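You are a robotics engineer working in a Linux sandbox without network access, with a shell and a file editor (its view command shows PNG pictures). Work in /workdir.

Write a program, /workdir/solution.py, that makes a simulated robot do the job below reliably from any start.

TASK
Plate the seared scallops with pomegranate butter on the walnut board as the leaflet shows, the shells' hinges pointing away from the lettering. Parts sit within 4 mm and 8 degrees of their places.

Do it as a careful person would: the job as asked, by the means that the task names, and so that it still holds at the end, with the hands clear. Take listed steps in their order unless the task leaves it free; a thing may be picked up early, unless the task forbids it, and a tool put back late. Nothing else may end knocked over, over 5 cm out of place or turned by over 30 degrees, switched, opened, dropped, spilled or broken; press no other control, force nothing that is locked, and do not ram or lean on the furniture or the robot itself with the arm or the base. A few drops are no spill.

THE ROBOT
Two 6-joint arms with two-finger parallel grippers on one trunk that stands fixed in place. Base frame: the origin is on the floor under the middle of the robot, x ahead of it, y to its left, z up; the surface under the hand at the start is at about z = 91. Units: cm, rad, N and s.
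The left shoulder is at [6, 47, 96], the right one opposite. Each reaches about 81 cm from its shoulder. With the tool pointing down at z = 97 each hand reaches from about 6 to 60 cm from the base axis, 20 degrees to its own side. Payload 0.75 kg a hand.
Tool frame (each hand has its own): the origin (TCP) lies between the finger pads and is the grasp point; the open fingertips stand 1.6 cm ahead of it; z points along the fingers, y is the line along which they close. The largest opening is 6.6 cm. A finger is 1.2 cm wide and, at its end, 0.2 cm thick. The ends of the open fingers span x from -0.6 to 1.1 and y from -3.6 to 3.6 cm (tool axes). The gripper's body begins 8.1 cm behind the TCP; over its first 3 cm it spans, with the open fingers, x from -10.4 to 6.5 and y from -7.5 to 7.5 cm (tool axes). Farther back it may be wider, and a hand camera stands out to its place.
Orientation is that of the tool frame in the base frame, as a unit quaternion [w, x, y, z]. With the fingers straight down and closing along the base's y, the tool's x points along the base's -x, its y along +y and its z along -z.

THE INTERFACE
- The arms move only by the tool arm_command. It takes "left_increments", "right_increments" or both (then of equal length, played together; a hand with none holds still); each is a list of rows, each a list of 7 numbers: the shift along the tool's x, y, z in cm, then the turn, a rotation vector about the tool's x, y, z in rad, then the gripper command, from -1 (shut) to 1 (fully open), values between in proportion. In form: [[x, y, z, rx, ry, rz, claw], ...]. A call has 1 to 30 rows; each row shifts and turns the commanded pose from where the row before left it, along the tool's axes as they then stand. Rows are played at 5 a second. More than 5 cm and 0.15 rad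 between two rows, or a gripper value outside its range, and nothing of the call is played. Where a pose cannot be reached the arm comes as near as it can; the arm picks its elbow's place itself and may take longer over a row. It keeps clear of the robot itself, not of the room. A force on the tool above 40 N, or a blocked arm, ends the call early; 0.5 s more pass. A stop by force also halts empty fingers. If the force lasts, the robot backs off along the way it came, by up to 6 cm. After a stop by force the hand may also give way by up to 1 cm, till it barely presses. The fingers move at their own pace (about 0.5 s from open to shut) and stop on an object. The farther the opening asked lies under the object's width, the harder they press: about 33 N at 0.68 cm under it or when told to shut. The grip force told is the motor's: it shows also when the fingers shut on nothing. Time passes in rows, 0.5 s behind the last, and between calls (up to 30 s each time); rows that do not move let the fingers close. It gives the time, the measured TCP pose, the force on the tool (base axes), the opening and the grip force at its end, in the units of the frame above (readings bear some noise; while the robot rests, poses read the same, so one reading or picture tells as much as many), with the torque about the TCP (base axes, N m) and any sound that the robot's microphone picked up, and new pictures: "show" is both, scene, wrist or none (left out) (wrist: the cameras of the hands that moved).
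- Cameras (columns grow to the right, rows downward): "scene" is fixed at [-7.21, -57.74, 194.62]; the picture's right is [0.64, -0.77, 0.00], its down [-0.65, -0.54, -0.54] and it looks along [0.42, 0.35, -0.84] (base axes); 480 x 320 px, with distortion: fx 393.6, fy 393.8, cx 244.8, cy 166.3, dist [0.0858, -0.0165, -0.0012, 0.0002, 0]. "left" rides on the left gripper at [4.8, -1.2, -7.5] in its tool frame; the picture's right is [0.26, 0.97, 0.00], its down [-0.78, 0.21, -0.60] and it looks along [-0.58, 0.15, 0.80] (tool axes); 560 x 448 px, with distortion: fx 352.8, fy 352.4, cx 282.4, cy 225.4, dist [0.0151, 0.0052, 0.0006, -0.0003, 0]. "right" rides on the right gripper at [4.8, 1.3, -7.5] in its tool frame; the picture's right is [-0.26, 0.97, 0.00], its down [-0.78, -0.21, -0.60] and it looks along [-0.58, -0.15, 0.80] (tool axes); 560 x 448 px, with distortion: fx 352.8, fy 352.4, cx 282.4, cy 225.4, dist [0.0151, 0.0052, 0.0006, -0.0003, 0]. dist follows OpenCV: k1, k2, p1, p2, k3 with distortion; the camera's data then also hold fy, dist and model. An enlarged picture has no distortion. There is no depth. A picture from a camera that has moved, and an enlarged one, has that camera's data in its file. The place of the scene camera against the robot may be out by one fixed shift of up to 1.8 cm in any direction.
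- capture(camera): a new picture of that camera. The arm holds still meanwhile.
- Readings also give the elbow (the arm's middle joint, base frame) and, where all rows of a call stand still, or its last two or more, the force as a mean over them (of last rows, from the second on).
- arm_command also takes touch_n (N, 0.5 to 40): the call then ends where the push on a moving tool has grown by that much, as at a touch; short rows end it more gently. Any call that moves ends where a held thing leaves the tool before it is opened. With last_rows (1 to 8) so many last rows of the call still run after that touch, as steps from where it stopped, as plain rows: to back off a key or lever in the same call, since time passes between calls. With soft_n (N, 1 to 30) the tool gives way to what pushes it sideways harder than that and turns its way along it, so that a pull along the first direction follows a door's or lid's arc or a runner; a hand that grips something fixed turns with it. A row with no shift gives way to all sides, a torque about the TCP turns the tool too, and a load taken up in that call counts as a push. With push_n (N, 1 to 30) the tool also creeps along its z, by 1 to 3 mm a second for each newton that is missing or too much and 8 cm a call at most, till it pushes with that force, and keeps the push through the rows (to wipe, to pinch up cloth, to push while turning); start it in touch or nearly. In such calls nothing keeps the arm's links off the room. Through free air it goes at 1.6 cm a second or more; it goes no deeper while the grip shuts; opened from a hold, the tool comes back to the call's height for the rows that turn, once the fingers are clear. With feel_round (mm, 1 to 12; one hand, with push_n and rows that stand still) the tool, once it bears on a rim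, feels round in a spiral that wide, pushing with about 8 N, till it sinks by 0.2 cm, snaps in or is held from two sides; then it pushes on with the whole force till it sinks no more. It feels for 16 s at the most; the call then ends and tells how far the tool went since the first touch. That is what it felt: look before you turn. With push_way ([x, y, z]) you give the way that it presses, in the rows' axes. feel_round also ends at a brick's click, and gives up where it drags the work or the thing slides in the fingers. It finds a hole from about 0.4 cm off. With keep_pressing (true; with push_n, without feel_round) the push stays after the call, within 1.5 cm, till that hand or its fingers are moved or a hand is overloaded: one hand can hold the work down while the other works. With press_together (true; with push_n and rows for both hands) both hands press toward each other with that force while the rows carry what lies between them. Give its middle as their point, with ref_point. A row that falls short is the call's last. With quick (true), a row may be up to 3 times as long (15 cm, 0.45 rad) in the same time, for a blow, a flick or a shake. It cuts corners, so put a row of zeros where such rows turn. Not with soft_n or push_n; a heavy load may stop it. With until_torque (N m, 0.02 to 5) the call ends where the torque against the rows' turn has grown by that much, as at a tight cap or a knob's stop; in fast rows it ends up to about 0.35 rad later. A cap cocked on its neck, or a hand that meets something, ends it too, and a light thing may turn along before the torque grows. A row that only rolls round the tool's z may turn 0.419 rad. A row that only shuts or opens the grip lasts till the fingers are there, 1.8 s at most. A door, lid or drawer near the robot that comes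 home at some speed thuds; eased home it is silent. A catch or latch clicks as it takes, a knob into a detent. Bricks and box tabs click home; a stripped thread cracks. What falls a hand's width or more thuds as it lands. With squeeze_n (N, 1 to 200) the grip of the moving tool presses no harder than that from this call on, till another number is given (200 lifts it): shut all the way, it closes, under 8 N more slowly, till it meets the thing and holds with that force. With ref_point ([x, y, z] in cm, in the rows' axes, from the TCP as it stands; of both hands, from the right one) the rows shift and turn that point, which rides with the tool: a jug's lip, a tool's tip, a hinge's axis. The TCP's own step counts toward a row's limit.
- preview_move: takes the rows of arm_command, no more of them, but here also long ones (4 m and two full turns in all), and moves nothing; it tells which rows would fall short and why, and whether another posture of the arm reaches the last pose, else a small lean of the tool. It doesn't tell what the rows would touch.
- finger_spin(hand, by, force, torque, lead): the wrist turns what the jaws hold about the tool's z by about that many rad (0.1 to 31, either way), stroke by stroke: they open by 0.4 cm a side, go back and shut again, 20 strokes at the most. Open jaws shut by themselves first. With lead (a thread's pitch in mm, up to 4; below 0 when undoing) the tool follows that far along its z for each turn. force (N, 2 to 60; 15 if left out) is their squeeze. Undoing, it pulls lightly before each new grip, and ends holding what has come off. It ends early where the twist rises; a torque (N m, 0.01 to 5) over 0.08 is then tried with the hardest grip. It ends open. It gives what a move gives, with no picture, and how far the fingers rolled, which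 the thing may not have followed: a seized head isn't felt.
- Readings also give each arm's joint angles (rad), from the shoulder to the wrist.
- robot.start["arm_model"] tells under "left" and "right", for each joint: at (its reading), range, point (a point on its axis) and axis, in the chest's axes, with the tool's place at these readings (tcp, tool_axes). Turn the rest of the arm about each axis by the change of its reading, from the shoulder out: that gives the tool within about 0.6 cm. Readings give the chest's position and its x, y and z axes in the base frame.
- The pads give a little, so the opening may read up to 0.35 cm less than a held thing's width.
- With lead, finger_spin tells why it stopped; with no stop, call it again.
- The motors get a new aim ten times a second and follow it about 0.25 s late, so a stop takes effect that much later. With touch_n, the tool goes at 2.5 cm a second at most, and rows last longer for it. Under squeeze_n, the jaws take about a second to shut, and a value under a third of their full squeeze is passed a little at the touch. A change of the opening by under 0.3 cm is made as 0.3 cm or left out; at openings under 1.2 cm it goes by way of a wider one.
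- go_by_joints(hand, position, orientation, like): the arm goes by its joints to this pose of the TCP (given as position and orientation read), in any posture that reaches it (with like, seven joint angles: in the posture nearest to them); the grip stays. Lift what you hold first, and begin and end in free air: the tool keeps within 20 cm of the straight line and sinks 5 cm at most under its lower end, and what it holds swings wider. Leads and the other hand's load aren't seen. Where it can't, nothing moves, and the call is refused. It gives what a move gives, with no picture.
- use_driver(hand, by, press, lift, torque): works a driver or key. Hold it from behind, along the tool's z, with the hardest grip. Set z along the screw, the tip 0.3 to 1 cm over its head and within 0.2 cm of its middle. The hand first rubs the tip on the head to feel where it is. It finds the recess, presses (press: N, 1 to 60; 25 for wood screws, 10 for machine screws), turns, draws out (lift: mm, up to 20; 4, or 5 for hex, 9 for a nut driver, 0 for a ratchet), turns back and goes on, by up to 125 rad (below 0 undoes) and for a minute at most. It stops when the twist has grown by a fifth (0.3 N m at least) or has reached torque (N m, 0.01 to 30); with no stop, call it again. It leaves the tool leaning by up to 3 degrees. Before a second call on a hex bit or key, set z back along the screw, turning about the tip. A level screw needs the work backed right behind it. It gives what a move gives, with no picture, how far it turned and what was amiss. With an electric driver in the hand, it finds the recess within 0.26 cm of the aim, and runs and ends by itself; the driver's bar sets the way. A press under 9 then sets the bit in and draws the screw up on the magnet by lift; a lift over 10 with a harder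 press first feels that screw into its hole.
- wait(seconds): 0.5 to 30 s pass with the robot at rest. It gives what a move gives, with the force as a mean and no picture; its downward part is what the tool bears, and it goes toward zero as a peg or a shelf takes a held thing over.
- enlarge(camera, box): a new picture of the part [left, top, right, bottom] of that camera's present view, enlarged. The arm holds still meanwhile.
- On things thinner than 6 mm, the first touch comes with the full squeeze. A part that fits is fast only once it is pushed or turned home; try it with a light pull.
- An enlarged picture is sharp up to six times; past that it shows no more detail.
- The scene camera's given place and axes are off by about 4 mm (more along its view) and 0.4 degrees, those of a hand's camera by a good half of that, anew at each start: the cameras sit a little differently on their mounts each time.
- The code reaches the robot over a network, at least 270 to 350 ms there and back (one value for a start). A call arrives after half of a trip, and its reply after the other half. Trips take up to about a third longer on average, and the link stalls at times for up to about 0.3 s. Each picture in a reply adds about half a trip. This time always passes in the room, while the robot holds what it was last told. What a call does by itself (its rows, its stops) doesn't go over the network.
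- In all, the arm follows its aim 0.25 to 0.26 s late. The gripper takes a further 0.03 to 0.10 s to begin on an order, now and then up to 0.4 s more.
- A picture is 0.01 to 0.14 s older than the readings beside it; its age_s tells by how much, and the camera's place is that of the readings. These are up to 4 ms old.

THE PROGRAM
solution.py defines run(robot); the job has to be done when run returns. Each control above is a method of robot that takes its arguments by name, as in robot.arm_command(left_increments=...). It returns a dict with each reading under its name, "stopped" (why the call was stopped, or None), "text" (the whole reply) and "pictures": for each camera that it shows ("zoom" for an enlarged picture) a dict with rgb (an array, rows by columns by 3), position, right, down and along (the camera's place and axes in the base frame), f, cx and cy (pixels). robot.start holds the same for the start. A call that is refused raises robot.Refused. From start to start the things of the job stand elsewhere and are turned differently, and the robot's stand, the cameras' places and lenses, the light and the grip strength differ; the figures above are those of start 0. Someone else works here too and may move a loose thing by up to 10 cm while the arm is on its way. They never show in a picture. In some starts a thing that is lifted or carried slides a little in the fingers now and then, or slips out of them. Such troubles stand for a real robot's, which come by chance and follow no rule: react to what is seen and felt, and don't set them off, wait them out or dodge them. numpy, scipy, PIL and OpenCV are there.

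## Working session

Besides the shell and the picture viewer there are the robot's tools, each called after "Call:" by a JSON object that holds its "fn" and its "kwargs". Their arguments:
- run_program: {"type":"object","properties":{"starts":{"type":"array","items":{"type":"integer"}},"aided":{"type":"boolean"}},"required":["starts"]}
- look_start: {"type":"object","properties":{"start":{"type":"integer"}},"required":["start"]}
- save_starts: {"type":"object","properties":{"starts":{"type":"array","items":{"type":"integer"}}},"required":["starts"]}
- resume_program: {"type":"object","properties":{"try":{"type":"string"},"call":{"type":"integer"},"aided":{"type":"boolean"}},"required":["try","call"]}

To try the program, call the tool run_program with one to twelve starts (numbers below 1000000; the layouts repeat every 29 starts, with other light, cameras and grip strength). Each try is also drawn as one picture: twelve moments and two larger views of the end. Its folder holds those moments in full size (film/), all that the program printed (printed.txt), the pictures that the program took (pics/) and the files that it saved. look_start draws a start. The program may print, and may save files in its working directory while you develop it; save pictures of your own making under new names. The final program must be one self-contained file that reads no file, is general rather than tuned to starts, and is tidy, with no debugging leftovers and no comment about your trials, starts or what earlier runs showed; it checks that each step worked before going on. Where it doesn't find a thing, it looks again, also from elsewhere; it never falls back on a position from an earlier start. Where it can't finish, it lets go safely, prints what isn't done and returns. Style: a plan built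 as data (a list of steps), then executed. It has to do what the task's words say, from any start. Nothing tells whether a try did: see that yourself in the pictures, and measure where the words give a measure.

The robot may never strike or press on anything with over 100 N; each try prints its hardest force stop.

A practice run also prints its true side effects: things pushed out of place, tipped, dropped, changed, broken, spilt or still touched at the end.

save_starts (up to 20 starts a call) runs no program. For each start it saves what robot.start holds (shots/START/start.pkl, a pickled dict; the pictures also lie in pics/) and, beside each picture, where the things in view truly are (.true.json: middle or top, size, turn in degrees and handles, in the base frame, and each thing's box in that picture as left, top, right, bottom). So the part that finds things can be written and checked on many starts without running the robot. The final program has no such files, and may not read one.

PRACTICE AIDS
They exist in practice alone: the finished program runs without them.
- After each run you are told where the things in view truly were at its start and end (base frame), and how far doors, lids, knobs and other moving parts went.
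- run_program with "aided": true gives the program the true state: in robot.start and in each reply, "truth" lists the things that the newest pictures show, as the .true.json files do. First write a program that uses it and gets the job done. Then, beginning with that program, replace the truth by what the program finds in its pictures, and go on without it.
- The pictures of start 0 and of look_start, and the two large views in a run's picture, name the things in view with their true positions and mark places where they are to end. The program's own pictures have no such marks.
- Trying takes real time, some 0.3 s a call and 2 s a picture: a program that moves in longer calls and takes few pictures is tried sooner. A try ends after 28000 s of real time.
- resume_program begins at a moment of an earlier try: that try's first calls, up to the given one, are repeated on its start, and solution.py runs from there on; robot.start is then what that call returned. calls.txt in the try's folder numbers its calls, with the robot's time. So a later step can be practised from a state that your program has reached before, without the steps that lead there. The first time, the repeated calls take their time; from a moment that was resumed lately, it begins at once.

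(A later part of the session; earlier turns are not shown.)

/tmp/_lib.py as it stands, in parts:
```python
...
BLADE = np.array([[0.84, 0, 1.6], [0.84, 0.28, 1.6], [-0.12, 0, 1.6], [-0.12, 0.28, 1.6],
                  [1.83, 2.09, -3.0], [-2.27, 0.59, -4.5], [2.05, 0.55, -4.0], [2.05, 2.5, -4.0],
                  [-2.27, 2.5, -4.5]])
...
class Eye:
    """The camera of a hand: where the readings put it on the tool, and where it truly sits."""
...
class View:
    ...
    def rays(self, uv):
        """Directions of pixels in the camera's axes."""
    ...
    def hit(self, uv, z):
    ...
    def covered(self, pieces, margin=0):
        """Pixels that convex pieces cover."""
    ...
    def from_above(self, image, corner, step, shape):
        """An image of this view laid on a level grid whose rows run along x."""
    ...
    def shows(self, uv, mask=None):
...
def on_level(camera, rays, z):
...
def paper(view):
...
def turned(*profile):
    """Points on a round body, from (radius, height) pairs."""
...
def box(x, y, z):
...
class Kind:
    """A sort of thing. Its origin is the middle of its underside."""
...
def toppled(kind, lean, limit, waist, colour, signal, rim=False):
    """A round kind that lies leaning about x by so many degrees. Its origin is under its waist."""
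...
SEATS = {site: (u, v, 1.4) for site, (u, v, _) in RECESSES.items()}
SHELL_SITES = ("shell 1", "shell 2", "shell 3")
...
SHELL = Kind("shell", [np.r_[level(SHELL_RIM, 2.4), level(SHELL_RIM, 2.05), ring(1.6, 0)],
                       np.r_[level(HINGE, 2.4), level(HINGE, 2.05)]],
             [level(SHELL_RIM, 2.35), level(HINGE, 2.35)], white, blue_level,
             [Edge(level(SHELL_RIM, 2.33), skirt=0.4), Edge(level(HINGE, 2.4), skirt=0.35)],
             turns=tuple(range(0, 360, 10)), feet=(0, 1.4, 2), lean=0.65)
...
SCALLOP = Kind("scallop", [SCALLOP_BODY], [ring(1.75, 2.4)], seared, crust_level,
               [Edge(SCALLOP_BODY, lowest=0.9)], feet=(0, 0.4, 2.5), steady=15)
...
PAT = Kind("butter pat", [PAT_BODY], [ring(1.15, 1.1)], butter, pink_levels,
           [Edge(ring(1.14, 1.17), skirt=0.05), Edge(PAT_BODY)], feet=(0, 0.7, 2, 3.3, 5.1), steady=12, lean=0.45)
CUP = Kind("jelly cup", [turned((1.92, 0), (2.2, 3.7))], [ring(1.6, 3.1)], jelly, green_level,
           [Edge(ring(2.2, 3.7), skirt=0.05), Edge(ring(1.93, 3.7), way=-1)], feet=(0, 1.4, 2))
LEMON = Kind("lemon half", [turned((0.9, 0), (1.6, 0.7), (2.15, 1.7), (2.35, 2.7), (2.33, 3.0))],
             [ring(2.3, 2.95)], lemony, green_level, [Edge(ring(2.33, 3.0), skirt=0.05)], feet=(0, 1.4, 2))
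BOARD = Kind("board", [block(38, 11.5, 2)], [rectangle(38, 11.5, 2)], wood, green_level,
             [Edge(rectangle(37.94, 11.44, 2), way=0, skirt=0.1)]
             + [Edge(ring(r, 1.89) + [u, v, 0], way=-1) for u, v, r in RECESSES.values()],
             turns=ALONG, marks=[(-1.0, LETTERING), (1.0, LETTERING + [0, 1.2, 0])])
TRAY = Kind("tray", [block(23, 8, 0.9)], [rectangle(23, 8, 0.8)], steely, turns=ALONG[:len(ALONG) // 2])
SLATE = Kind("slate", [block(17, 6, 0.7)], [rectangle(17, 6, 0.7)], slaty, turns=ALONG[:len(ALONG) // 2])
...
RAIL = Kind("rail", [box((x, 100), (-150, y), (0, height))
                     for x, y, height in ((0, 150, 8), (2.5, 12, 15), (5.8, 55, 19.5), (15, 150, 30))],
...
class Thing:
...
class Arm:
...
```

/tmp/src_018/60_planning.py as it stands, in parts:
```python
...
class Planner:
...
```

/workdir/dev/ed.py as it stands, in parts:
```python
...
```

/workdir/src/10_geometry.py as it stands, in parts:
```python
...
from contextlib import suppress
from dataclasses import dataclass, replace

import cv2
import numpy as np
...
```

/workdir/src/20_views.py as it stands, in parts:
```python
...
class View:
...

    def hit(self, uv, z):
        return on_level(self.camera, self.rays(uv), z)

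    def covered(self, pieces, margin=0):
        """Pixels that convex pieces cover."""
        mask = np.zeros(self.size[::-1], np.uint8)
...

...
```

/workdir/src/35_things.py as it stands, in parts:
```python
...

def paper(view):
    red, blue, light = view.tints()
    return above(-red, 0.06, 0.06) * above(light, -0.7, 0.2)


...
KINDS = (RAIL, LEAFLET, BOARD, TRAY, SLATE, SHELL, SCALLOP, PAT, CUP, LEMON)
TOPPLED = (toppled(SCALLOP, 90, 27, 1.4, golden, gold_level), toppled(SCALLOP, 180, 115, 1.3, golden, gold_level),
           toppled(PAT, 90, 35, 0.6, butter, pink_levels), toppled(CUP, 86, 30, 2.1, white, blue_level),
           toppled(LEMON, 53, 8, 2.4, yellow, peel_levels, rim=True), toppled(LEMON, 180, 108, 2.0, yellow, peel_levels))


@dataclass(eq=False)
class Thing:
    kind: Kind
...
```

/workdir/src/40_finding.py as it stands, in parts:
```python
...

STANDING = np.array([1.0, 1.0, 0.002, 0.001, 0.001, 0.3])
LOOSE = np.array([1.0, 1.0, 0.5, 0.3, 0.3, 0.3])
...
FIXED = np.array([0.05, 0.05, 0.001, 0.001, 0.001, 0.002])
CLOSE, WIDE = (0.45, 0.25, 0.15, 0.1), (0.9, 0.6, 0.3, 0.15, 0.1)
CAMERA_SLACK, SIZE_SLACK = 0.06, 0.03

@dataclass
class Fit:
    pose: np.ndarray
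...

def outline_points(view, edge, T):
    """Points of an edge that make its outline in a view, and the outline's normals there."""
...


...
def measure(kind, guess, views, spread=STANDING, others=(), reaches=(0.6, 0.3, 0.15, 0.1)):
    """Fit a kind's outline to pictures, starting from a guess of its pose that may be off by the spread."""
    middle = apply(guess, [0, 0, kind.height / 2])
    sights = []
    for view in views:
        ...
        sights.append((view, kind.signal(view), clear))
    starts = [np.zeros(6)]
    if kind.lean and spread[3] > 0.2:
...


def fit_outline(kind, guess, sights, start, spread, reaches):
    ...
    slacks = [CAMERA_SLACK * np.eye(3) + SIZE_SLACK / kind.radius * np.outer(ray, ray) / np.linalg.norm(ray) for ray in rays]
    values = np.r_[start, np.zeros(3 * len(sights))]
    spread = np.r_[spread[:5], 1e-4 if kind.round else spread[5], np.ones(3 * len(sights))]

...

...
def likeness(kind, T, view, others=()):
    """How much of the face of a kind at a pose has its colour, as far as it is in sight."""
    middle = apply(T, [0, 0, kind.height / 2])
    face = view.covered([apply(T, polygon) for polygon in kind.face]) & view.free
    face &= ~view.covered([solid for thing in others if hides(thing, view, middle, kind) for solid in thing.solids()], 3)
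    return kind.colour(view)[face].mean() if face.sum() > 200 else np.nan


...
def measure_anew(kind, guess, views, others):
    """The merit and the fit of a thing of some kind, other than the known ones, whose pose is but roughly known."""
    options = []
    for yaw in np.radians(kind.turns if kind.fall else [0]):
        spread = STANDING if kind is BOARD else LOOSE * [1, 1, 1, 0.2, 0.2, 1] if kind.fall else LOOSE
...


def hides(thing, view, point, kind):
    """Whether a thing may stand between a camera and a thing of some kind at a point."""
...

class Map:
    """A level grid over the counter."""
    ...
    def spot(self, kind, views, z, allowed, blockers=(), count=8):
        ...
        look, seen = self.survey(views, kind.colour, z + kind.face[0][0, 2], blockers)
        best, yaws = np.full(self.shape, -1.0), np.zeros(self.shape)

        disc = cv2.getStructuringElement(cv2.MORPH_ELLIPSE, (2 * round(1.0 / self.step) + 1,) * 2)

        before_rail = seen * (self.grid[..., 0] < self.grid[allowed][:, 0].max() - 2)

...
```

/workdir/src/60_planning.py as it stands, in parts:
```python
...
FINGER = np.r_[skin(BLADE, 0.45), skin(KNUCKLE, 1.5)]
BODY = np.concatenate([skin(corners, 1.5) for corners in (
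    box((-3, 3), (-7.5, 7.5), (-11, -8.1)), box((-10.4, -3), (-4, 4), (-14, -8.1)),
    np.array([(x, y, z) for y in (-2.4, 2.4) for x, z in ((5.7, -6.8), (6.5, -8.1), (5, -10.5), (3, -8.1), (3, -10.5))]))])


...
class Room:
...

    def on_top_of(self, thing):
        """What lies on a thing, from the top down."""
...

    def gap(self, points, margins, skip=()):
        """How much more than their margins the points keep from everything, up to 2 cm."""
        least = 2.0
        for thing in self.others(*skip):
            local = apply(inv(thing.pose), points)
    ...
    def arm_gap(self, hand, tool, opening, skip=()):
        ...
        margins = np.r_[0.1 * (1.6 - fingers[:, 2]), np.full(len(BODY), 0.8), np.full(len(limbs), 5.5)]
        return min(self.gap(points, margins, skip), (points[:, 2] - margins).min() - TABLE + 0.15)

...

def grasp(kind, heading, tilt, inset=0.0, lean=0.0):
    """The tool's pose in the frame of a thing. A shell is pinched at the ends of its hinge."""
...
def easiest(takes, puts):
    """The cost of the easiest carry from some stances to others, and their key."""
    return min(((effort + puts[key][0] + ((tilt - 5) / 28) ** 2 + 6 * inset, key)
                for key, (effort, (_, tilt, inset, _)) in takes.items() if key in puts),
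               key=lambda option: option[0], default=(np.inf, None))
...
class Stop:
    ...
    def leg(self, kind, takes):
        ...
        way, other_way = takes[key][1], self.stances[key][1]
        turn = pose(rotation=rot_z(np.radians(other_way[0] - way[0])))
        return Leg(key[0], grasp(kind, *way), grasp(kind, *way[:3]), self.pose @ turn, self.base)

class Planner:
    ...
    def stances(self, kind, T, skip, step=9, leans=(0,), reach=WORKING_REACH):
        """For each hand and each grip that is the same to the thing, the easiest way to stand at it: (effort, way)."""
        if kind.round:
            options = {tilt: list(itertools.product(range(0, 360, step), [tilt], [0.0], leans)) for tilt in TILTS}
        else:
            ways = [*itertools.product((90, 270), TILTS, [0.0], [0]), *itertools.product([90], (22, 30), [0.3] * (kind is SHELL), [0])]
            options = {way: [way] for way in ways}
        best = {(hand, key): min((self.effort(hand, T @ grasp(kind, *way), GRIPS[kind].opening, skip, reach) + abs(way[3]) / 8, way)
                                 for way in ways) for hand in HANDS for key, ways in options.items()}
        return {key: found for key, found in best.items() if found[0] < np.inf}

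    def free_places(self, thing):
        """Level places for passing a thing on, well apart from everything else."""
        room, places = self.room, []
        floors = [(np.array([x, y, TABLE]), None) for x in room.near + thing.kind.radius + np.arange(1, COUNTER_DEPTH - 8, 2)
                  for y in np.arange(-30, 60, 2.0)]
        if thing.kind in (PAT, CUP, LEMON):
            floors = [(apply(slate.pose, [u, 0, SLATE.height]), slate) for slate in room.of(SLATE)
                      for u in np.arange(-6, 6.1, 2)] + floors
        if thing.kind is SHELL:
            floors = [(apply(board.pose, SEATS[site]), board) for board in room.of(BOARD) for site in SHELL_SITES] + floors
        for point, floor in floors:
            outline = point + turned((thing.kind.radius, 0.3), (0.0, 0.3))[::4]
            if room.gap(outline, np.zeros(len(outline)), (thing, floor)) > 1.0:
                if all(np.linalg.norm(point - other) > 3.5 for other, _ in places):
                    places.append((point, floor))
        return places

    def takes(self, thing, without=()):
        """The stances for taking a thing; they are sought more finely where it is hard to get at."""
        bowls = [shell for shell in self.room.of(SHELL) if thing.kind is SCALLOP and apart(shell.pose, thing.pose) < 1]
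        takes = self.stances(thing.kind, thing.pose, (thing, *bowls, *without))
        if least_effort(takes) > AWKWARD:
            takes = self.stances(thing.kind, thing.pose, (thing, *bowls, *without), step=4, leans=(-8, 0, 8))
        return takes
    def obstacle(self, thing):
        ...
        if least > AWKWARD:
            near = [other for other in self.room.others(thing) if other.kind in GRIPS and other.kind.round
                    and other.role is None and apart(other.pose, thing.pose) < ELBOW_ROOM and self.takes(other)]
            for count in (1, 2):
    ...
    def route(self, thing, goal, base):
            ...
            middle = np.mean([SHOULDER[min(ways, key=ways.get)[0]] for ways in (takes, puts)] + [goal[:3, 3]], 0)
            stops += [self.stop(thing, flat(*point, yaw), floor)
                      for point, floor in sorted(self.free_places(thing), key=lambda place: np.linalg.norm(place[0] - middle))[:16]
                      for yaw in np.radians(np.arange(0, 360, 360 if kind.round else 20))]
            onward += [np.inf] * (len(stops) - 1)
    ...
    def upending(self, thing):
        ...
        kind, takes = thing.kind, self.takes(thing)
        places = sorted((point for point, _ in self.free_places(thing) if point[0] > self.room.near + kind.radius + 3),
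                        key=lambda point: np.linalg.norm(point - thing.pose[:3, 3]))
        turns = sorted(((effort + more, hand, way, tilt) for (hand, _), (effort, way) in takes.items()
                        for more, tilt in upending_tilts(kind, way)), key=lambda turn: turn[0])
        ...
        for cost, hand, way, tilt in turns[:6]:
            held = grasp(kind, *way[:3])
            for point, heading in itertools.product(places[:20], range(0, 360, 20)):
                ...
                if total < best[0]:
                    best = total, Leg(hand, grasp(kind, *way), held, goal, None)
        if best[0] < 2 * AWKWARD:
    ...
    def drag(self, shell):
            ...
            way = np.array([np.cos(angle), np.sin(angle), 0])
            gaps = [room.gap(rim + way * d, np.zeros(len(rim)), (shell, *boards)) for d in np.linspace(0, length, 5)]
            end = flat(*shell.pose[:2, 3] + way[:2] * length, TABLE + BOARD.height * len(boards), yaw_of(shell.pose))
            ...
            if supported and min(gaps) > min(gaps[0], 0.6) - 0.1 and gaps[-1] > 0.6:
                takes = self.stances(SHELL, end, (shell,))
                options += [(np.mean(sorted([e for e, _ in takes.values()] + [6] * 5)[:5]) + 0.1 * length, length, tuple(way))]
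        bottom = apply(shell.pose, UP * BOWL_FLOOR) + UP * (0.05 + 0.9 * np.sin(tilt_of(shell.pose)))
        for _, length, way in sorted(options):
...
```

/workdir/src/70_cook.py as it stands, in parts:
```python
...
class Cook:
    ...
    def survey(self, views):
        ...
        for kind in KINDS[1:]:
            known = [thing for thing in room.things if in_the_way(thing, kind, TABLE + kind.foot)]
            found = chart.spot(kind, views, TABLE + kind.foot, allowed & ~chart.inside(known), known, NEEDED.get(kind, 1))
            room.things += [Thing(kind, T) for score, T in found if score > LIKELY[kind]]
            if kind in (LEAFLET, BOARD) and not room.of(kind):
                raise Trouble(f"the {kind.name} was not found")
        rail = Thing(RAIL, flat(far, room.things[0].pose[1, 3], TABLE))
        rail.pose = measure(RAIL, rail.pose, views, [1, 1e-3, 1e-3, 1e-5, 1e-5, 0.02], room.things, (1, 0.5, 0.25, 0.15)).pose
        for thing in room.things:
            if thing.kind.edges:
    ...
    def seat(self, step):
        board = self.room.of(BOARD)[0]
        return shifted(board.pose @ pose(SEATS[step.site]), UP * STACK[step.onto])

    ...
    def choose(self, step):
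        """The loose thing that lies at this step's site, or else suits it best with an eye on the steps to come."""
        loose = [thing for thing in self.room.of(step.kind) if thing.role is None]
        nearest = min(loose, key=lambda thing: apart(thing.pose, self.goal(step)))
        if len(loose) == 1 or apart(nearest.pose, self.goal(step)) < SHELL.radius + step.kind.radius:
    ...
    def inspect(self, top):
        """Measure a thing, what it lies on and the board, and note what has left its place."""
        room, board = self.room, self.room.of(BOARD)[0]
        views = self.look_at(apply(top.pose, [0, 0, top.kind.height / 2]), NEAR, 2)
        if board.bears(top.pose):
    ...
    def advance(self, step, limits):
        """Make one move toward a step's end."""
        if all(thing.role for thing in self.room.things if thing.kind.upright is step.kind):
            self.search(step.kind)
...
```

```bash
cd /workdir; awk 'length>120{print FILENAME":"FNR": "$0}' src/*.py | cut -c5-
```

```text
20_views.py:90:             cuts = front[:, None] + (back - front[:, None]) * (front[:, None, 2:] - 1) / (front[:, None, 2:] - back[:, 2:])
35_things.py:136:     """The outline of convex points: its kind's signal falls (way 1), rises (-1) or changes (0) across it going outward."""
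35_things.py:183:                 colour, signal, edges, turns=tuple(range(0, 360, 360 if lean == 180 else 30)), feet=kind.feet, steady=15,
35_things.py:219: # The leaflet's origin is its near left corner; its panel leans back from the near edge, and no hand is to get behind it.
35_things.py:220: LEAFLET = Kind("leaflet", [np.r_[box((0, 0.7), (0, -42), (0, 30.6)) @ rot_y(np.radians(30)).T, box((0, 19.3), (0, -42), (0,))]],
35_things.py:233:            toppled(LEMON, 53, 8, 2.4, yellow, peel_levels, rim=True), toppled(LEMON, 180, 108, 2.0, yellow, peel_levels))
40_finding.py:32:     before, points, after = (np.stack([np.interp((at + d) % run[-1], run, c) for c in corners.T], 1) for d in (-0.05, 0, 0.05))
40_finding.py:73:         clear = view.free & ~view.covered([s for thing in others if hides(thing, view, middle, kind) for s in thing.solids()], 3)
40_finding.py:78:     return max((fit_outline(kind, guess, sights, start, spread, reaches) for start in starts), key=lambda fit: fit.share)
40_finding.py:82:     """Besides the pose, each picture gets a shift of its own: its camera's place is unsure, and so is the thing's size."""
40_finding.py:85:     slacks = [CAMERA_SLACK * np.eye(3) + SIZE_SLACK / kind.radius * np.outer(ray, ray) / np.linalg.norm(ray) for ray in rays]
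40_finding.py:97:             found = [trace(view, signal, clear, edge, [e for e in kind.edges if e is not edge and kind is SHELL], T, reach)
40_finding.py:132:     face &= ~view.covered([solid for thing in others if hides(thing, view, middle, kind) for solid in thing.solids()], 3)
40_finding.py:155:         known = any(other.kind is kind and np.linalg.norm(other.pose[:3, 3] - fit.pose[:3, 3]) < 0.6 for other in others)
40_finding.py:156:         if fit.share > 0.5 and fit.count > 60 and fit.share + alike > 0.95 and fit.pose[2, 3] > TABLE - 0.4 and not known:
40_finding.py:189:             weight = view.from_above(clear.astype(np.float32), corner, self.step, self.shape) * np.clip(steep - 0.2, 0, 0.4)
60_planning.py:18:     np.array([(x, y, z) for y in (-2.4, 2.4) for x, z in ((5.7, -6.8), (6.5, -8.1), (5, -10.5), (3, -8.1), (3, -10.5))]))])
60_planning.py:47:         return [other for other in self.others(thing) if thing.kind in GRIPS and other.kind in GRIPS and other.role is None
60_planning.py:74:         return min(self.arm_gap(hand, tool, opening), self.gap(points, np.zeros(len(points))), points[:, 2].min() - TABLE)
60_planning.py:175:     return [((lean - kind.fall.limit) / 15 + (tilt / 40) ** 2, tilt) for tilt, lean in leans.items() if lean < kind.fall.limit]
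60_planning.py:238:             ways = [*itertools.product((90, 270), TILTS, [0.0], [0]), *itertools.product([90], (22, 30), [0.3] * (kind is SHELL), [0])]
60_planning.py:240:         best = {(hand, key): min((self.effort(hand, T @ grasp(kind, *way), GRIPS[kind].opening, skip, reach) + abs(way[3]) / 8, way)
60_planning.py:247:         floors = [(np.array([x, y, TABLE]), None) for x in room.near + thing.kind.radius + np.arange(1, COUNTER_DEPTH - 8, 2)
60_planning.py:253:             floors = [(apply(board.pose, SEATS[site]), board) for board in room.of(BOARD) for site in SHELL_SITES] + floors
60_planning.py:270:         """What has to be set aside before a thing can be taken: what lies on it, or a loose neighbour in the hand's way."""
60_planning.py:299:                       for point, floor in sorted(self.free_places(thing), key=lambda place: np.linalg.norm(place[0] - middle))[:16]
60_planning.py:304:                                                    for other, rest in zip(stops, onward) if rest < np.inf) for stop in stops[1:]]
60_planning.py:313:         places = sorted((place for place in self.free_places(thing) if np.linalg.norm(place[0] - other.pose[:3, 3]) > ELBOW_ROOM),
60_planning.py:337:                 total += 0.03 * apart(goal, thing.pose) + 0.01 * abs(wrap(np.radians(heading - way[0]) - yaw_of(thing.pose)))
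60_planning.py:344:             onward = least_effort({key: stance for key, stance in stop.stances.items() if upending_tilts(kind, stance[1])})
60_planning.py:369:                 options += [(np.mean(sorted([e for e, _ in takes.values()] + [6] * 5)[:5]) + 0.1 * length, length, tuple(way))]
70_cook.py:28: LIKELY = {LEAFLET: 0.8, BOARD: 0.3, TRAY: 0.3, SLATE: 0.3, SHELL: 0.45, SCALLOP: 0.35, PAT: 0.38, CUP: 0.18, LEMON: 0.33,
70_cook.py:118:             found = chart.spot(kind, views, TABLE + kind.foot, allowed & ~chart.inside(known), known, NEEDED.get(kind, 1))
70_cook.py:123:         rail.pose = measure(RAIL, rail.pose, views, [1, 1e-3, 1e-3, 1e-5, 1e-5, 0.02], room.things, (1, 0.5, 0.25, 0.15)).pose
70_cook.py:134:         alike = max(np.nan_to_num([likeness(thing.kind, fit.pose, view, others) for view in views], nan=1.0), default=1.0)
70_cook.py:164:                 options.append((0.3 * np.linalg.norm(q - arm.q) + ((tilt + 12) / 45) ** 2 + 0.08 * more + 3 * alike, q, T))
70_cook.py:187:         """Where and how the views may show a thing, apart from the others that are known: (kind, pose), likeliest first."""
70_cook.py:203:         places = [chart.spot(SHELL, views, bowl.pose[2, 3] + BOWL_FLOOR, chart.inside([bowl]), count=1) for bowl in bowls]
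70_cook.py:296:             twist = rotvec(arm.eye.calibration.tool(arm.landing(apply(target, point)[2], point))[:3, :3].T @ target[:3, :3])
```

```bash
cd /workdir; python3 - <<'E'
import sys; sys.path.insert(0,'dev')
from ed import *
# views
sub(V,'''    def hit(self, uv, z):
        return on_level(self.camera, self.rays(uv), z)

''','')
sub(V,'''            cuts = front[:, None] + (back - front[:, None]) * (front[:, None, 2:] - 1) / (front[:, None, 2:] - back[:, 2:])
''','''            spans = back - front[:, None]
            cuts = front[:, None] + spans * (1 - front[:, None, 2:]) / spans[..., 2:]
''')
sub(V,'"""Pixels that convex pieces cover."""','"""Pixels that convex pieces cover; what is nearer to the lens than 1 cm is cut off."""')
# things
s=open(T).read()
import re
for name in ('pink','seared','yellow','wood','grey'):
    s=s.replace('def %s(view):\n    red, blue, light ='%name,'def %s(view):\n    red, blue, _ ='%name)
s=s.replace('def paper(view):\n    red, blue, light =','def paper(view):\n    red, _, light =')
open(T,'w').write(s)
sub(T,'''    """The outline of convex points: its kind's signal falls (way 1), rises (-1) or changes (0) across it going outward."""
    points: np.ndarray
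    way: int = 1
''','''    """The outline of convex points."""
    points: np.ndarray
    way: int = 1           # going outward across it, the kind's signal falls (1), rises (-1) or changes (0)
''')
sub(T,'''                colour, signal, edges, turns=tuple(range(0, 360, 360 if lean == 180 else 30)), feet=kind.feet, steady=15,
                fall=''','''                colour, signal, edges, turns=tuple(range(0, 360, 360 if lean == 180 else 30)), feet=kind.feet,
                steady=15, fall=''')
sub(T,'''# The leaflet's origin is its near left corner; its panel leans back from the near edge, and no hand is to get behind it.
LEAFLET = Kind("leaflet", [np.r_[box((0, 0.7), (0, -42), (0, 30.6)) @ rot_y(np.radians(30)).T, box((0, 19.3), (0, -42), (0,))]],
''','''# The leaflet's origin is its near left corner. Its panel leans back from the near edge; no hand is to get behind it.
PANEL = box((0, 0.7), (0, -42), (0, 30.6)) @ rot_y(np.radians(30)).T
LEAFLET = Kind("leaflet", [np.r_[PANEL, box((0, 19.3), (0, -42), (0,))]],
''')
sub(T,'''TOPPLED = (toppled(SCALLOP, 90, 27, 1.4, golden, gold_level), toppled(SCALLOP, 180, 115, 1.3, golden, gold_level),
           toppled(PAT, 90, 35, 0.6, butter, pink_levels), toppled(CUP, 86, 30, 2.1, white, blue_level),
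           toppled(LEMON, 53, 8, 2.4, yellow, peel_levels, rim=True), toppled(LEMON, 180, 108, 2.0, yellow, peel_levels))
''','''TOPPLED = (toppled(SCALLOP, 90, 27, 1.4, golden, gold_level),
           toppled(SCALLOP, 180, 115, 1.3, golden, gold_level),
           toppled(PAT, 90, 35, 0.6, butter, pink_levels),
           toppled(CUP, 86, 30, 2.1, white, blue_level),
           toppled(LEMON, 53, 8, 2.4, yellow, peel_levels, rim=True),
           toppled(LEMON, 180, 108, 2.0, yellow, peel_levels))
''')
# finding
sub(F,'''    before, points, after = (np.stack([np.interp((at + d) % run[-1], run, c) for c in corners.T], 1) for d in (-0.05, 0, 0.05))
''','''    before, points, after = (np.stack([np.interp((at + d) % run[-1], run, c) for c in corners.T], 1)
                             for d in (-0.05, 0, 0.05))
''')
between(F,'''    middle = apply(guess, [0, 0, kind.height / 2])
    sights = []''','''    starts = [np.zeros(6)]''','''    points = apply(guess, np.concatenate(kind.face + [edge.points for edge in kind.edges]))
    sights = [(view, kind.signal(view), unhidden(view, kind, guess, others))
              for view in views if view.shows(view.project(points)).any()]
''')
sub(F,'''    return max((fit_outline(kind, guess, sights, start, spread, reaches) for start in starts), key=lambda fit: fit.share)
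''','''    fits = [fit_outline(kind, guess, sights, start, spread, reaches) for start in starts]
    return max(fits, key=lambda fit: fit.share)
''')
sub(F,'''"""Besides the pose, each picture gets a shift of its own: its camera's place is unsure, and so is the thing's size."""''','''"""Besides the pose, each picture gets a shift of its own, as its camera's place and the thing's size are unsure."""''')
sub(F,'''    slacks = [CAMERA_SLACK * np.eye(3) + SIZE_SLACK / kind.radius * np.outer(ray, ray) / np.linalg.norm(ray) for ray in rays]
''','''    slacks = [CAMERA_SLACK * np.eye(3) + SIZE_SLACK / kind.radius * np.outer(ray, ray) / np.linalg.norm(ray)
              for ray in rays]
''')
sub(F,'''            found = [trace(view, signal, clear, edge, [e for e in kind.edges if e is not edge and kind is SHELL], T, reach)
                     for edge in kind.edges]
''','''            found = [trace(view, signal, clear, edge, siblings, T, reach) for edge, siblings in edges]
''')
sub(F,'''    values = np.r_[start, np.zeros(3 * len(sights))]
''','''    edges = [(edge, [other for other in kind.edges if other is not edge and kind is SHELL]) for edge in kind.edges]
    values = np.r_[start, np.zeros(3 * len(sights))]
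''')
sub(F,'''    middle = apply(T, [0, 0, kind.height / 2])
    face = view.covered([apply(T, polygon) for polygon in kind.face]) & view.free
    face &= ~view.covered([solid for thing in others if hides(thing, view, middle, kind) for solid in thing.solids()], 3)
''','''    face = view.covered([apply(T, polygon) for polygon in kind.face]) & unhidden(view, kind, T, others)
''')
sub(F,'''        known = any(other.kind is kind and np.linalg.norm(other.pose[:3, 3] - fit.pose[:3, 3]) < 0.6 for other in others)
        if fit.share > 0.5 and fit.count > 60 and fit.share + alike > 0.95 and fit.pose[2, 3] > TABLE - 0.4 and not known:
''','''        sound = fit.share > 0.5 and fit.count > 60 and fit.share + alike > 0.95 and fit.pose[2, 3] > TABLE - 0.4
        if sound and all(np.linalg.norm(other.pose[:3, 3] - fit.pose[:3, 3]) > 0.6 for other in known):
''')
sub(F,'''    options = []
    for yaw in np.radians(kind.turns if kind.fall else [0]):''','''    options, known = [], [other for other in others if other.kind is kind]
    for yaw in np.radians(kind.turns if kind.fall else [0]):''')
s=open(F).read(); i=s.index('def hides('); j=s.index('class Map:'); h=s[i:j]; s=s[:i]+s[j:]
h+='''def unhidden(view, kind, T, others):
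    """The pixels in which neither the fingers nor other things may hide a kind at a pose."""
    middle = apply(T, [0, 0, kind.height / 2])
    solids = [solid for thing in others if hides(thing, view, middle, kind) for solid in thing.solids()]
    return view.free & ~view.covered(solids, 3)


'''
s=s.replace('def outline_points(',h+'def outline_points('); open(F,'w').write(s)
sub(F,'''            weight = view.from_above(clear.astype(np.float32), corner, self.step, self.shape) * np.clip(steep - 0.2, 0, 0.4)
''','''            weight = view.from_above(clear.astype(np.float32), corner, self.step, self.shape)
            weight = weight * np.clip(steep - 0.2, 0, 0.4)
''')
sub(F,'''np.zeros(self.shape)

        disc = cv2.getStructuringElement(cv2.MORPH_ELLIPSE, (2 * round(1.0 / self.step) + 1,) * 2)

        before_rail''','''np.zeros(self.shape)
        disc = cv2.getStructuringElement(cv2.MORPH_ELLIPSE, (2 * round(1.0 / self.step) + 1,) * 2)
        before_rail''')
# planning
sub(P,'''BODY = np.concatenate([skin(corners, 1.5) for corners in (
    box((-3, 3), (-7.5, 7.5), (-11, -8.1)), box((-10.4, -3), (-4, 4), (-14, -8.1)),
    np.array([(x, y, z) for y in (-2.4, 2.4) for x, z in ((5.7, -6.8), (6.5, -8.1), (5, -10.5), (3, -8.1), (3, -10.5))]))])
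''','''CAMERA = np.array([(x, y, z) for y in (-2.4, 2.4)
                   for x, z in ((5.7, -6.8), (6.5, -8.1), (5, -10.5), (3, -8.1), (3, -10.5))])
BODY = np.concatenate([skin(corners, 1.5) for corners in (box((-3, 3), (-7.5, 7.5), (-11, -8.1)),
                                                          box((-10.4, -3), (-4, 4), (-14, -8.1)), CAMERA)])
''')
sub(P,'''        return [other for other in self.others(thing) if thing.kind in GRIPS and other.kind in GRIPS and other.role is None
                and apart(other.pose, thing.pose) < other.kind.radius + thing.kind.radius]
''','''        return [other for other in self.loose() if other is not thing and thing.kind is not BOARD
                and apart(other.pose, thing.pose) < other.kind.radius + thing.kind.radius]
''')
sub(P,'''    def on_top_of(self, thing):''','''    def loose(self):
        """The parts that are not plated yet."""
        return [thing for thing in self.things if thing.kind in GRIPS and thing.role is None]

    def on_top_of(self, thing):''')
sub(P,'''        return min(self.arm_gap(hand, tool, opening), self.gap(points, np.zeros(len(points))), points[:, 2].min() - TABLE)
''','''        return min(self.arm_gap(hand, tool, opening), self.gap(points), points[:, 2].min() - TABLE)
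''')
sub(P,'''    def gap(self, points, margins, skip=()):
        """How much more than their margins the points keep from everything, up to 2 cm."""
        least = 2.0
''','''    def gap(self, points, skip=(), margins=0.0):
        """How much more than their margins the points keep from everything, up to 2 cm."""
        least, margins = 2.0, np.broadcast_to(margins, len(points))
''')
sub(P,"self.gap(points, margins, skip)","self.gap(points, skip, margins)")
between(P,'def grasp(kind','@dataclass\nclass Leg','''class Way(NamedTuple):
    """How the tool stands to a thing: its angles as for pointing, and how far inward from the usual spot it grips."""
    heading: float
    tilt: float
    inset: float = 0.0
    lean: float = 0.0

    def squared(self):
        """The same once the closing fingers have squared the thing."""
        return self._replace(lean=0.0)


def grasp(kind, way):
    """The tool's pose in the frame of a thing. A shell is pinched at the ends of its hinge."""
    R, grip = pointing(way.heading, way.tilt, way.lean), GRIPS[kind]
    over_tips = (R @ PAD)[2] - (BLADE @ R.T)[:, 2].min() + grip.width / 2 * abs(R[2, 1])
    outward = 4.0 + 3.5e-4 * way.tilt ** 2 - way.inset if kind is SHELL else 0
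    return pose([0, outward, grip.tips + over_tips + 0.4 * way.inset] - R @ PAD, R)


def upending_tilts(kind, way):
    """The tool's tilts, each with a cost, at which a toppled thing that was taken some way drops toward upright."""
    axis = (inv(grasp(kind, way.squared())) @ kind.fall.frame)[:3, 2]
    leans = {tilt: np.degrees(np.arccos(np.clip(pointing(0, tilt)[2] @ axis, -1, 1))) for tilt in TILTS}
    return [((lean - kind.fall.limit) / 15 + (tilt / 40) ** 2, tilt)
            for tilt, lean in leans.items() if lean < kind.fall.limit]


''')
sub(G,"from dataclasses import dataclass, replace\n","from dataclasses import dataclass, replace\nfrom typing import NamedTuple\n")
sub(P,'''    return min(((effort + puts[key][0] + ((tilt - 5) / 28) ** 2 + 6 * inset, key)
                for key, (effort, (_, tilt, inset, _)) in takes.items() if key in puts),''','''    return min(((effort + puts[key][0] + ((way.tilt - 5) / 28) ** 2 + 6 * way.inset, key)
                for key, (effort, way) in takes.items() if key in puts),''')
sub(P,'''        turn = pose(rotation=rot_z(np.radians(other_way[0] - way[0])))
        return Leg(key[0], grasp(kind, *way), grasp(kind, *way[:3]), self.pose @ turn, self.base)''','''        turn = pose(rotation=rot_z(np.radians(other_way.heading - way.heading)))
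        return Leg(key[0], grasp(kind, way), grasp(kind, way.squared()), self.pose @ turn, self.base)''')
between(P,'''        if kind.round:
            options = {tilt''','''    def takes(self''','''        if kind.round:
            options = {tilt: [Way(heading, tilt, lean=lean) for heading in range(0, 360, step) for lean in leans]
                       for tilt in TILTS}
        else:
            ways = [Way(heading, tilt) for heading in (90, 270) for tilt in TILTS]
            ways += [Way(90, tilt, inset=0.3) for tilt in (22, 30) if kind is SHELL]
            options = {way: [way] for way in ways}

        def rated(hand, way):
            return self.effort(hand, T @ grasp(kind, way), GRIPS[kind].opening, skip, reach) + abs(way.lean) / 8, way

        best = {(hand, key): min(rated(hand, way) for way in ways) for hand in HANDS for key, ways in options.items()}
        return {key: found for key, found in best.items() if found[0] < np.inf}

    def free_places(self, thing, around):
        """Level places for a thing, well apart from everything else: (point, floor), those around a point first."""
        room, places = self.room, []
        rows = room.near + thing.kind.radius + np.arange(1, COUNTER_DEPTH - 8, 2)
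        floors = [(np.array([x, y, TABLE]), None) for x in rows for y in np.arange(-30, 60, 2.0)]
        if thing.kind in (PAT, CUP, LEMON):
            floors[:0] = [(apply(slate.pose, [u, 0, SLATE.height]), slate) for slate in room.of(SLATE)
                          for u in np.arange(-6, 6.1, 2)]
        if thing.kind is SHELL:
            floors[:0] = [(apply(board.pose, SEATS[site]), board) for board in room.of(BOARD) for site in SHELL_SITES]
        for point, floor in floors:
            outline = point + turned((thing.kind.radius, 0.3), (0.0, 0.3))[::4]
            if room.gap(outline, (thing, floor)) > 1.0:
                if all(np.linalg.norm(point - other) > 3.5 for other, _ in places):
                    places.append((point, floor))
        return sorted(places, key=lambda place: np.linalg.norm(place[0] - around))

''')
sub(P,'''"""What has to be set aside before a thing can be taken: what lies on it, or a loose neighbour in the hand's way."""''','''"""What has to be set aside before a thing can be taken: what lies on it, or a neighbour in the hand's way."""''')
sub(P,'''            near = [other for other in self.room.others(thing) if other.kind in GRIPS and other.kind.round
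                    and other.role is None and apart(other.pose, thing.pose) < ELBOW_ROOM and self.takes(other)]''','''            near = [other for other in self.room.loose() if other is not thing and other.kind.round
                    and apart(other.pose, thing.pose) < ELBOW_ROOM and self.takes(other)]''')
sub(P,'''            stops += [self.stop(thing, flat(*point, yaw), floor)
                      for point, floor in sorted(self.free_places(thing), key=lambda place: np.linalg.norm(place[0] - middle))[:16]
''','''            stops += [self.stop(thing, flat(*point, yaw), floor) for point, floor in self.free_places(thing, middle)[:16]
''')
sub(P,'''                                                   for other, rest in zip(stops, onward) if rest < np.inf) for stop in stops[1:]]''','''                                                   for other, rest in zip(stops, onward) if rest < np.inf)
                                  for stop in stops[1:]]''')
sub(P,'''        places = sorted((place for place in self.free_places(thing) if np.linalg.norm(place[0] - other.pose[:3, 3]) > ELBOW_ROOM),
                        key=lambda place: np.linalg.norm(place[0] - thing.pose[:3, 3]))
''','''        places = [(point, floor) for point, floor in self.free_places(thing, thing.pose[:3, 3])
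                  if np.linalg.norm(point - other.pose[:3, 3]) > ELBOW_ROOM]
''')
sub(P,'''        places = sorted((point for point, _ in self.free_places(thing) if point[0] > self.room.near + kind.radius + 3),
                        key=lambda point: np.linalg.norm(point - thing.pose[:3, 3]))
''','''        places = [point for point, _ in self.free_places(thing, thing.pose[:3, 3])
                  if point[0] > self.room.near + kind.radius + 3]
''')
sub(P,"held = grasp(kind, *way[:3])","held = grasp(kind, way.squared())")
sub(P,'''                total += 0.03 * apart(goal, thing.pose) + 0.01 * abs(wrap(np.radians(heading - way[0]) - yaw_of(thing.pose)))
''','''                turn = wrap(np.radians(heading - way.heading) - yaw_of(thing.pose))
                total += 0.03 * apart(goal, thing.pose) + 0.01 * abs(turn)
''')
sub(P,"Leg(hand, grasp(kind, *way), held, goal, None)","Leg(hand, grasp(kind, way), held, goal, None)")
sub(P,'''            onward = least_effort({key: stance for key, stance in stop.stances.items() if upending_tilts(kind, stance[1])})
''','''            onward = min((effort for effort, way in stop.stances.values() if upending_tilts(kind, way)), default=np.inf)
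''')
sub(P,"room.gap(rim + way * d, np.zeros(len(rim)), (shell, *boards))","room.gap(rim + way * d, (shell, *boards))")
sub(P,'''                takes = self.stances(SHELL, end, (shell,))
                options += [(np.mean(sorted([e for e, _ in takes.values()] + [6] * 5)[:5]) + 0.1 * length, length, tuple(way))]
''','''                efforts = sorted([effort for effort, _ in self.stances(SHELL, end, (shell,)).values()] + [6] * 5)
                options.append((np.mean(efforts[:5]) + 0.1 * length, length, tuple(way)))
''')
# cook
sub(K,'''LIKELY = {LEAFLET: 0.8, BOARD: 0.3, TRAY: 0.3, SLATE: 0.3, SHELL: 0.45, SCALLOP: 0.35, PAT: 0.38, CUP: 0.18, LEMON: 0.33,
          **dict.fromkeys(TOPPLED, 0.3)}
STACK = {BOARD: 0.0, SHELL: BOWL_FLOOR, SCALLOP: BOWL_FLOOR + SCALLOP.height}
NEAR, FAR = 8.0, 15.0
STRAY = np.radians(0.6)
AIMED_AT, ALLOWED = (0.24, np.radians(5.5)), (0.34, np.radians(7.5))
''','''# The least score at which a kind counts as spotted.
LIKELY = {LEAFLET: 0.8, BOARD: 0.3, TRAY: 0.3, SLATE: 0.3, SHELL: 0.45, SCALLOP: 0.35, PAT: 0.38, CUP: 0.18,
          LEMON: 0.33, **dict.fromkeys(TOPPLED, 0.3)}
# How high over the floor of a recess a thing stands on each base.
STACK = {BOARD: 0.0, SHELL: BOWL_FLOOR, SCALLOP: BOWL_FLOOR + SCALLOP.height}
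NEAR, FAR = 8.0, 15.0
STRAY = np.radians(0.6)
# Limits of shift and turn for a thing in its place; the first few tries at a step hold out for the tighter ones.
AIMED_AT, ALLOWED = (0.24, np.radians(5.5)), (0.34, np.radians(7.5))
''')
sub(K,'''            known = [thing for thing in room.things if in_the_way(thing, kind, TABLE + kind.foot)]
            found = chart.spot(kind, views, TABLE + kind.foot, allowed & ~chart.inside(known), known, NEEDED.get(kind, 1))
''','''            z = TABLE + kind.foot
            known = [thing for thing in room.things if in_the_way(thing, kind, z)]
            found = chart.spot(kind, views, z, allowed & ~chart.inside(known), known, NEEDED.get(kind, 1))
''')
sub(K,'''        rail = Thing(RAIL, flat(far, room.things[0].pose[1, 3], TABLE))
        rail.pose = measure(RAIL, rail.pose, views, [1, 1e-3, 1e-3, 1e-5, 1e-5, 0.02], room.things, (1, 0.5, 0.25, 0.15)).pose
''','''        guess = flat(far, room.of(LEAFLET)[0].pose[1, 3], TABLE)
        rail = Thing(RAIL, measure(RAIL, guess, views, ACROSS, room.things, (1, 0.5, 0.25, 0.15)).pose)
''')
sub(F,'''STANDING = np.array''','''# How far a guess may be off along and about x, y and z.
STANDING = np.array''')
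sub(F,'''CLOSE, WIDE = ''','''ACROSS = np.array([1.0, 0.001, 0.001, 1e-5, 1e-5, 0.02])
# How far to each side an outline is sought in each round of a fit.
CLOSE, WIDE = ''')
sub(K,'''        alike = max(np.nan_to_num([likeness(thing.kind, fit.pose, view, others) for view in views], nan=1.0), default=1.0)
''','''        likenesses = [likeness(thing.kind, fit.pose, view, others) for view in views]
        alike = max(np.nan_to_num(likenesses, nan=1.0), default=1.0)
''')
sub(K,'''                options.append((0.3 * np.linalg.norm(q - arm.q) + ((tilt + 12) / 45) ** 2 + 0.08 * more + 3 * alike, q, T))
''','''                cost = 0.3 * np.linalg.norm(q - arm.q) + ((tilt + 12) / 45) ** 2 + 0.08 * more + 3 * alike
                options.append((cost, q, T))
''')
sub(K,'"""Where and how the views may show a thing, apart from the others that are known: (kind, pose), likeliest first."""','"""Where and how the views may show a thing, apart from the known ones: (kind, pose), likeliest first."""')
sub(K,'''        places = [chart.spot(SHELL, views, bowl.pose[2, 3] + BOWL_FLOOR, chart.inside([bowl]), count=1) for bowl in bowls]
        return [(SHELL, T) for score, T in sum(places, []) if score > LIKELY[SHELL]]
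''','''        return [(SHELL, T) for bowl in bowls
                for score, T in chart.spot(SHELL, views, bowl.pose[2, 3] + BOWL_FLOOR, chart.inside([bowl]), count=1)
                if score > LIKELY[SHELL]]
''')
sub(K,'''            twist = rotvec(arm.eye.calibration.tool(arm.landing(apply(target, point)[2], point))[:3, :3].T @ target[:3, :3])
''','''            landed = arm.eye.calibration.tool(arm.landing(apply(target, point)[2], point))
            twist = rotvec(landed[:3, :3].T @ target[:3, :3])
''')
sub(K,"        room, board = self.room, self.room.of(BOARD)[0]\n","        board = self.room.of(BOARD)[0]\n")
sub(K,"        if all(thing.role for thing in self.room.things if thing.kind.upright is step.kind):","        if not any(thing.kind.upright is step.kind for thing in self.room.loose()):")
sub(K,"        loose = [thing for thing in self.room.of(step.kind) if thing.role is None]\n","        loose = [thing for thing in self.room.loose() if thing.kind is step.kind]\n")
E
awk 'length>120{print FILENAME":"FNR": "$0}' src/*.py | cut -c5-; grep -n 'grasp(\|\.gap(' src/*.py | cut -c1-150; ls dev; cat dev/resurvey.py
```

```text
60_planning.py:321:             stops += [self.stop(thing, flat(*point, yaw), floor) for point, floor in self.free_places(thing, middle)[:16]
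src/60_planning.py:74:        return min(self.gap(points, skip, margins), (points[:, 2] - margins).min() - TABLE + 0.15)
src/60_planning.py:79:        return min(self.arm_gap(hand, tool, opening), self.gap(points), points[:, 2].min() - TABLE)
src/60_planning.py:180:def grasp(kind, way):
src/60_planning.py:190:    axis = (inv(grasp(kind, way.squared())) @ kind.fall.frame)[:3, 2]
src/60_planning.py:228:        return Leg(key[0], grasp(kind, way), grasp(kind, way.squared()), self.pose @ turn, self.base)
src/60_planning.py:262:            return self.effort(hand, T @ grasp(kind, way), GRIPS[kind].opening, skip, reach) + abs(way.lean) / 8, way
src/60_planning.py:279:            if room.gap(outline, (thing, floor)) > 1.0:
src/60_planning.py:354:            held = grasp(kind, way.squared())
src/60_planning.py:363:                    best = total, Leg(hand, grasp(kind, way), held, goal, None)
src/60_planning.py:388:            gaps = [room.gap(rim + way * d, (shell, *boards)) for d in np.linspace(0, length, 5)]
cal.py
carry_paths.py
cmp.py
col.py
data.py
det.py
drift.py
drift2.py
e5.py
e6.py
e7.py
ed.py
errs.py
fall_eval.py
fallen.py
fing.py
fing2.py
fit.py
inh2.py
inhand.py
insp.py
insp2.py
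logger.py
mem.py
park.py
pat.py
plan.py
plan2.py
recal.py
recal2.py
recal3.py
refit.py
replay.py
resurvey.py
scal.py
sig.py
size_eval.py
slips.py
t1.py
trace.py
why.py
why2.py
x1.py
x_drop.py
x_nest.py
x_shells.py
x_slip.py
x_up.py
import sys; sys.path.insert(0,'/workdir/dev')
from refit import *
S=lib()
for run in sys.argv[1:]:
    r=Rec(S,run); views=r.args(1)[2]; chart=S.Map(); near,far=chart.counter_edges(views); allowed=(chart.grid[...,0]>near)&(chart.grid[...,0]<far); things=[]; out=run[-7:]+' '
    for kind in S.KINDS[1:]:
        n=S.NEEDED.get(kind,1); known=[t for t in things if S.in_the_way(t,kind,91+kind.foot)]
        f=chart.spot(kind,views,91+kind.foot,allowed&~chart.inside(known),known,n+1); out+=kind.name[:4]+' '+' '.join('%.2f'%s for s,T in f[n-1:n])+'|'+' '.join('%.2f'%s for s,T in f[n:])+'  '
        things+=[S.Thing(kind,T) for s,T in f[:n]]
    old=[f for f in r.F.values() if f['who']=='survey' and f['kind'] not in ('rail','board')]
    print(out,'worst',max(round(min(S.apart(f['pose'],t.pose) for t in things if t.kind.name==f['kind']),1) for f in old),flush=True)
```

```bash
cd /workdir; python3 - <<'E'
import sys; sys.path.insert(0,'dev')
from ed import *
sub(P,'''            stops += [self.stop(thing, flat(*point, yaw), floor) for point, floor in self.free_places(thing, middle)[:16]
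                      for yaw in np.radians(np.arange(0, 360, 360 if kind.round else 20))]
''','''            stops += [self.stop(thing, flat(*point, yaw), floor)
                      for point, floor in self.free_places(thing, middle)[:16] for yaw in np.radians(kind.turns[::2])]
''')
E
cat > dev/regress.py <<'E'
import sys,glob,types,time; sys.path.insert(0,'/workdir/dev')
from refit import *
def libof(d,name):
    src=''.join(open(f).read() for f in sorted(glob.glob(d+'/*.py'))); m=types.ModuleType(name); sys.modules[name]=m; exec(compile(src,name,'exec'),m.__dict__); return m
libs=[libof('/workdir/'+sys.argv[1],'old'),libof('/workdir/src','new')]
def num(x):
    if x is None: return np.zeros(1)
    if isinstance(x,str): return np.array([float(len(x))])
    if isinstance(x,tuple): return np.concatenate([num(y) for y in x])
    if isinstance(x,np.ndarray): return x.ravel()
    if hasattr(x,'taken'): return num((x.hand,x.taken,x.held,x.goal))
    return num(x.pose)
def attempt(S,f,*a):
    try: return f(*a)
    except S.Trouble as t: return str(t)
for run in sys.argv[2:]:
    outs=[]
    for S in libs:
        R=Rec(S,run); R.kinds.update({k.name:k for k in S.TOPPLED[::-1]}); out=[]
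        fs=[f for f in R.F.values() if f['who']!='survey']
        for f in fs[::max(1,len(fs)//14)]:
            a=R.args(f['n']); fit=S.measure(*a); out.append(('fit',np.r_[fit.pose.ravel(),fit.share,fit.count,np.nan_to_num(S.likeness(a[0],fit.pose,a[2][0],a[4]))]))
        f=fs[0]; kind,guess,views,_,others,*_=R.args(f['n'])
        c=S.Cook.__new__(S.Cook); c.room=S.Room(); c.room.things=others+[S.Thing(kind,guess)]; c.room.near=c.room.of(S.RAIL)[0].pose[0,3]-29
        eyes={}
        for h in S.HANDS:
            e=S.Eye.__new__(S.Eye); e.calibration=S.Calibration(h,R.F[1]['eyes'][h][2]); eyes[h]=e
        c.planner=P=S.Planner(c.room,eyes)
        for step in S.PLAN:
            t=c.choose(step); out.append(('choose',num(t))); o=P.obstacle(t); out.append(('obst',num(o)))
            if t.kind is S.SHELL: out.append(('drag',num(P.drag(t))))
            out.append(('aside',num(attempt(S,P.aside,t,c.room.of(S.BOARD)[0]))))
            out.append(('route',num(attempt(S,P.route,t,c.goal(step),c.placed(step.onto,step.site)))))
            if step.site in ('shell 1','lemon half') and t.kind is not S.SHELL:
                k0=t.kind; t.kind=[k for k in S.TOPPLED if k.upright is k0][0]; out.append(('up',num(attempt(S,P.upending,t)))); t.kind=k0
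            t.pose=c.goal(step); t.role=step.site
        outs.append(out)
    d=[(a[0],np.abs(a[1]-b[1]).max() if a[1].shape==b[1].shape else 99) for a,b in zip(*outs)]
    print(run,len(d),'differ:',[(k,round(float(v),4)) for k,v in d if v>1e-6],flush=True)
E
(timeout 560 python3 dev/regress.py bak/src_030 runs/026_start52 runs/026_start53 runs/026_start54 & timeout 560 python3 dev/regress.py bak/src_030 runs/026_start55 runs/026_start57 runs/026_start58; wait) 2>&1 | tail -20
```

```text
runs/026_start52 65 differ: []
runs/026_start55 65 differ: []
runs/026_start57 65 differ: []
runs/026_start53 64 differ: []
```

```bash
cd /workdir; cat src/*.py > solution.py; python3 -m py_compile solution.py; awk 'length>120' solution.py; grep -c '' solution.py; rm -rf bak/src_031; cp -r src bak/src_031; cat chk.py
```

```text
2041
"""chk.py < text: offsets at the end, from the 'truly, at the start/end' lines of a run"""
import re,sys,numpy as np
R={'shell':[(-14.31,.58),(-5.59,.58),(3.13,.58)],'cup':[(10.63,2.21)],'lemon':[(15.62,-2.19)]}; R['scallop']=R['pat']=R['shell']
for line in sys.stdin:
    it=[(n.strip(),np.array([float(x),float(y),float(z)]),float(a)) for n,x,y,z,a in re.findall(r'([a-z ]+) middle \[([-\d.]+), ([-\d.]+), ([-\d.]+)\], turned ([-\d.]+)',line)]
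    if not it: continue
    b=[t for t in it if 'board' in t[0]][0]; best=None
    for da in np.arange(-.5,.51,.1):
        a=np.radians(b[2]+da); M=np.array([[np.cos(a),np.sin(a)],[-np.sin(a),np.cos(a)]]); out=[]
        for n,p,yaw in it:
            k=[k for k in R if k in n.split()]
            if not k: continue
            k=k[0]; uv=M@(p-b[1])[:2]; t=(yaw-b[2]+180)%360-180
            if k=='shell': uv=uv-.29*np.array([-np.sin(np.radians(t)),np.cos(np.radians(t))])
            out.append((k,min(np.linalg.norm(uv-r) for r in R[k])*10,t if k=='shell' else None,p[2]))
        sc=sum(o[1]**2 for o in out)
        if best is None or sc<best[0]: best=sc,out
    print(len(best[1]),' '.join('%s %.1f%s'%(k[:3],d,'' if t is None else '/%d°'%t) for k,d,t,z in best[1]))
```

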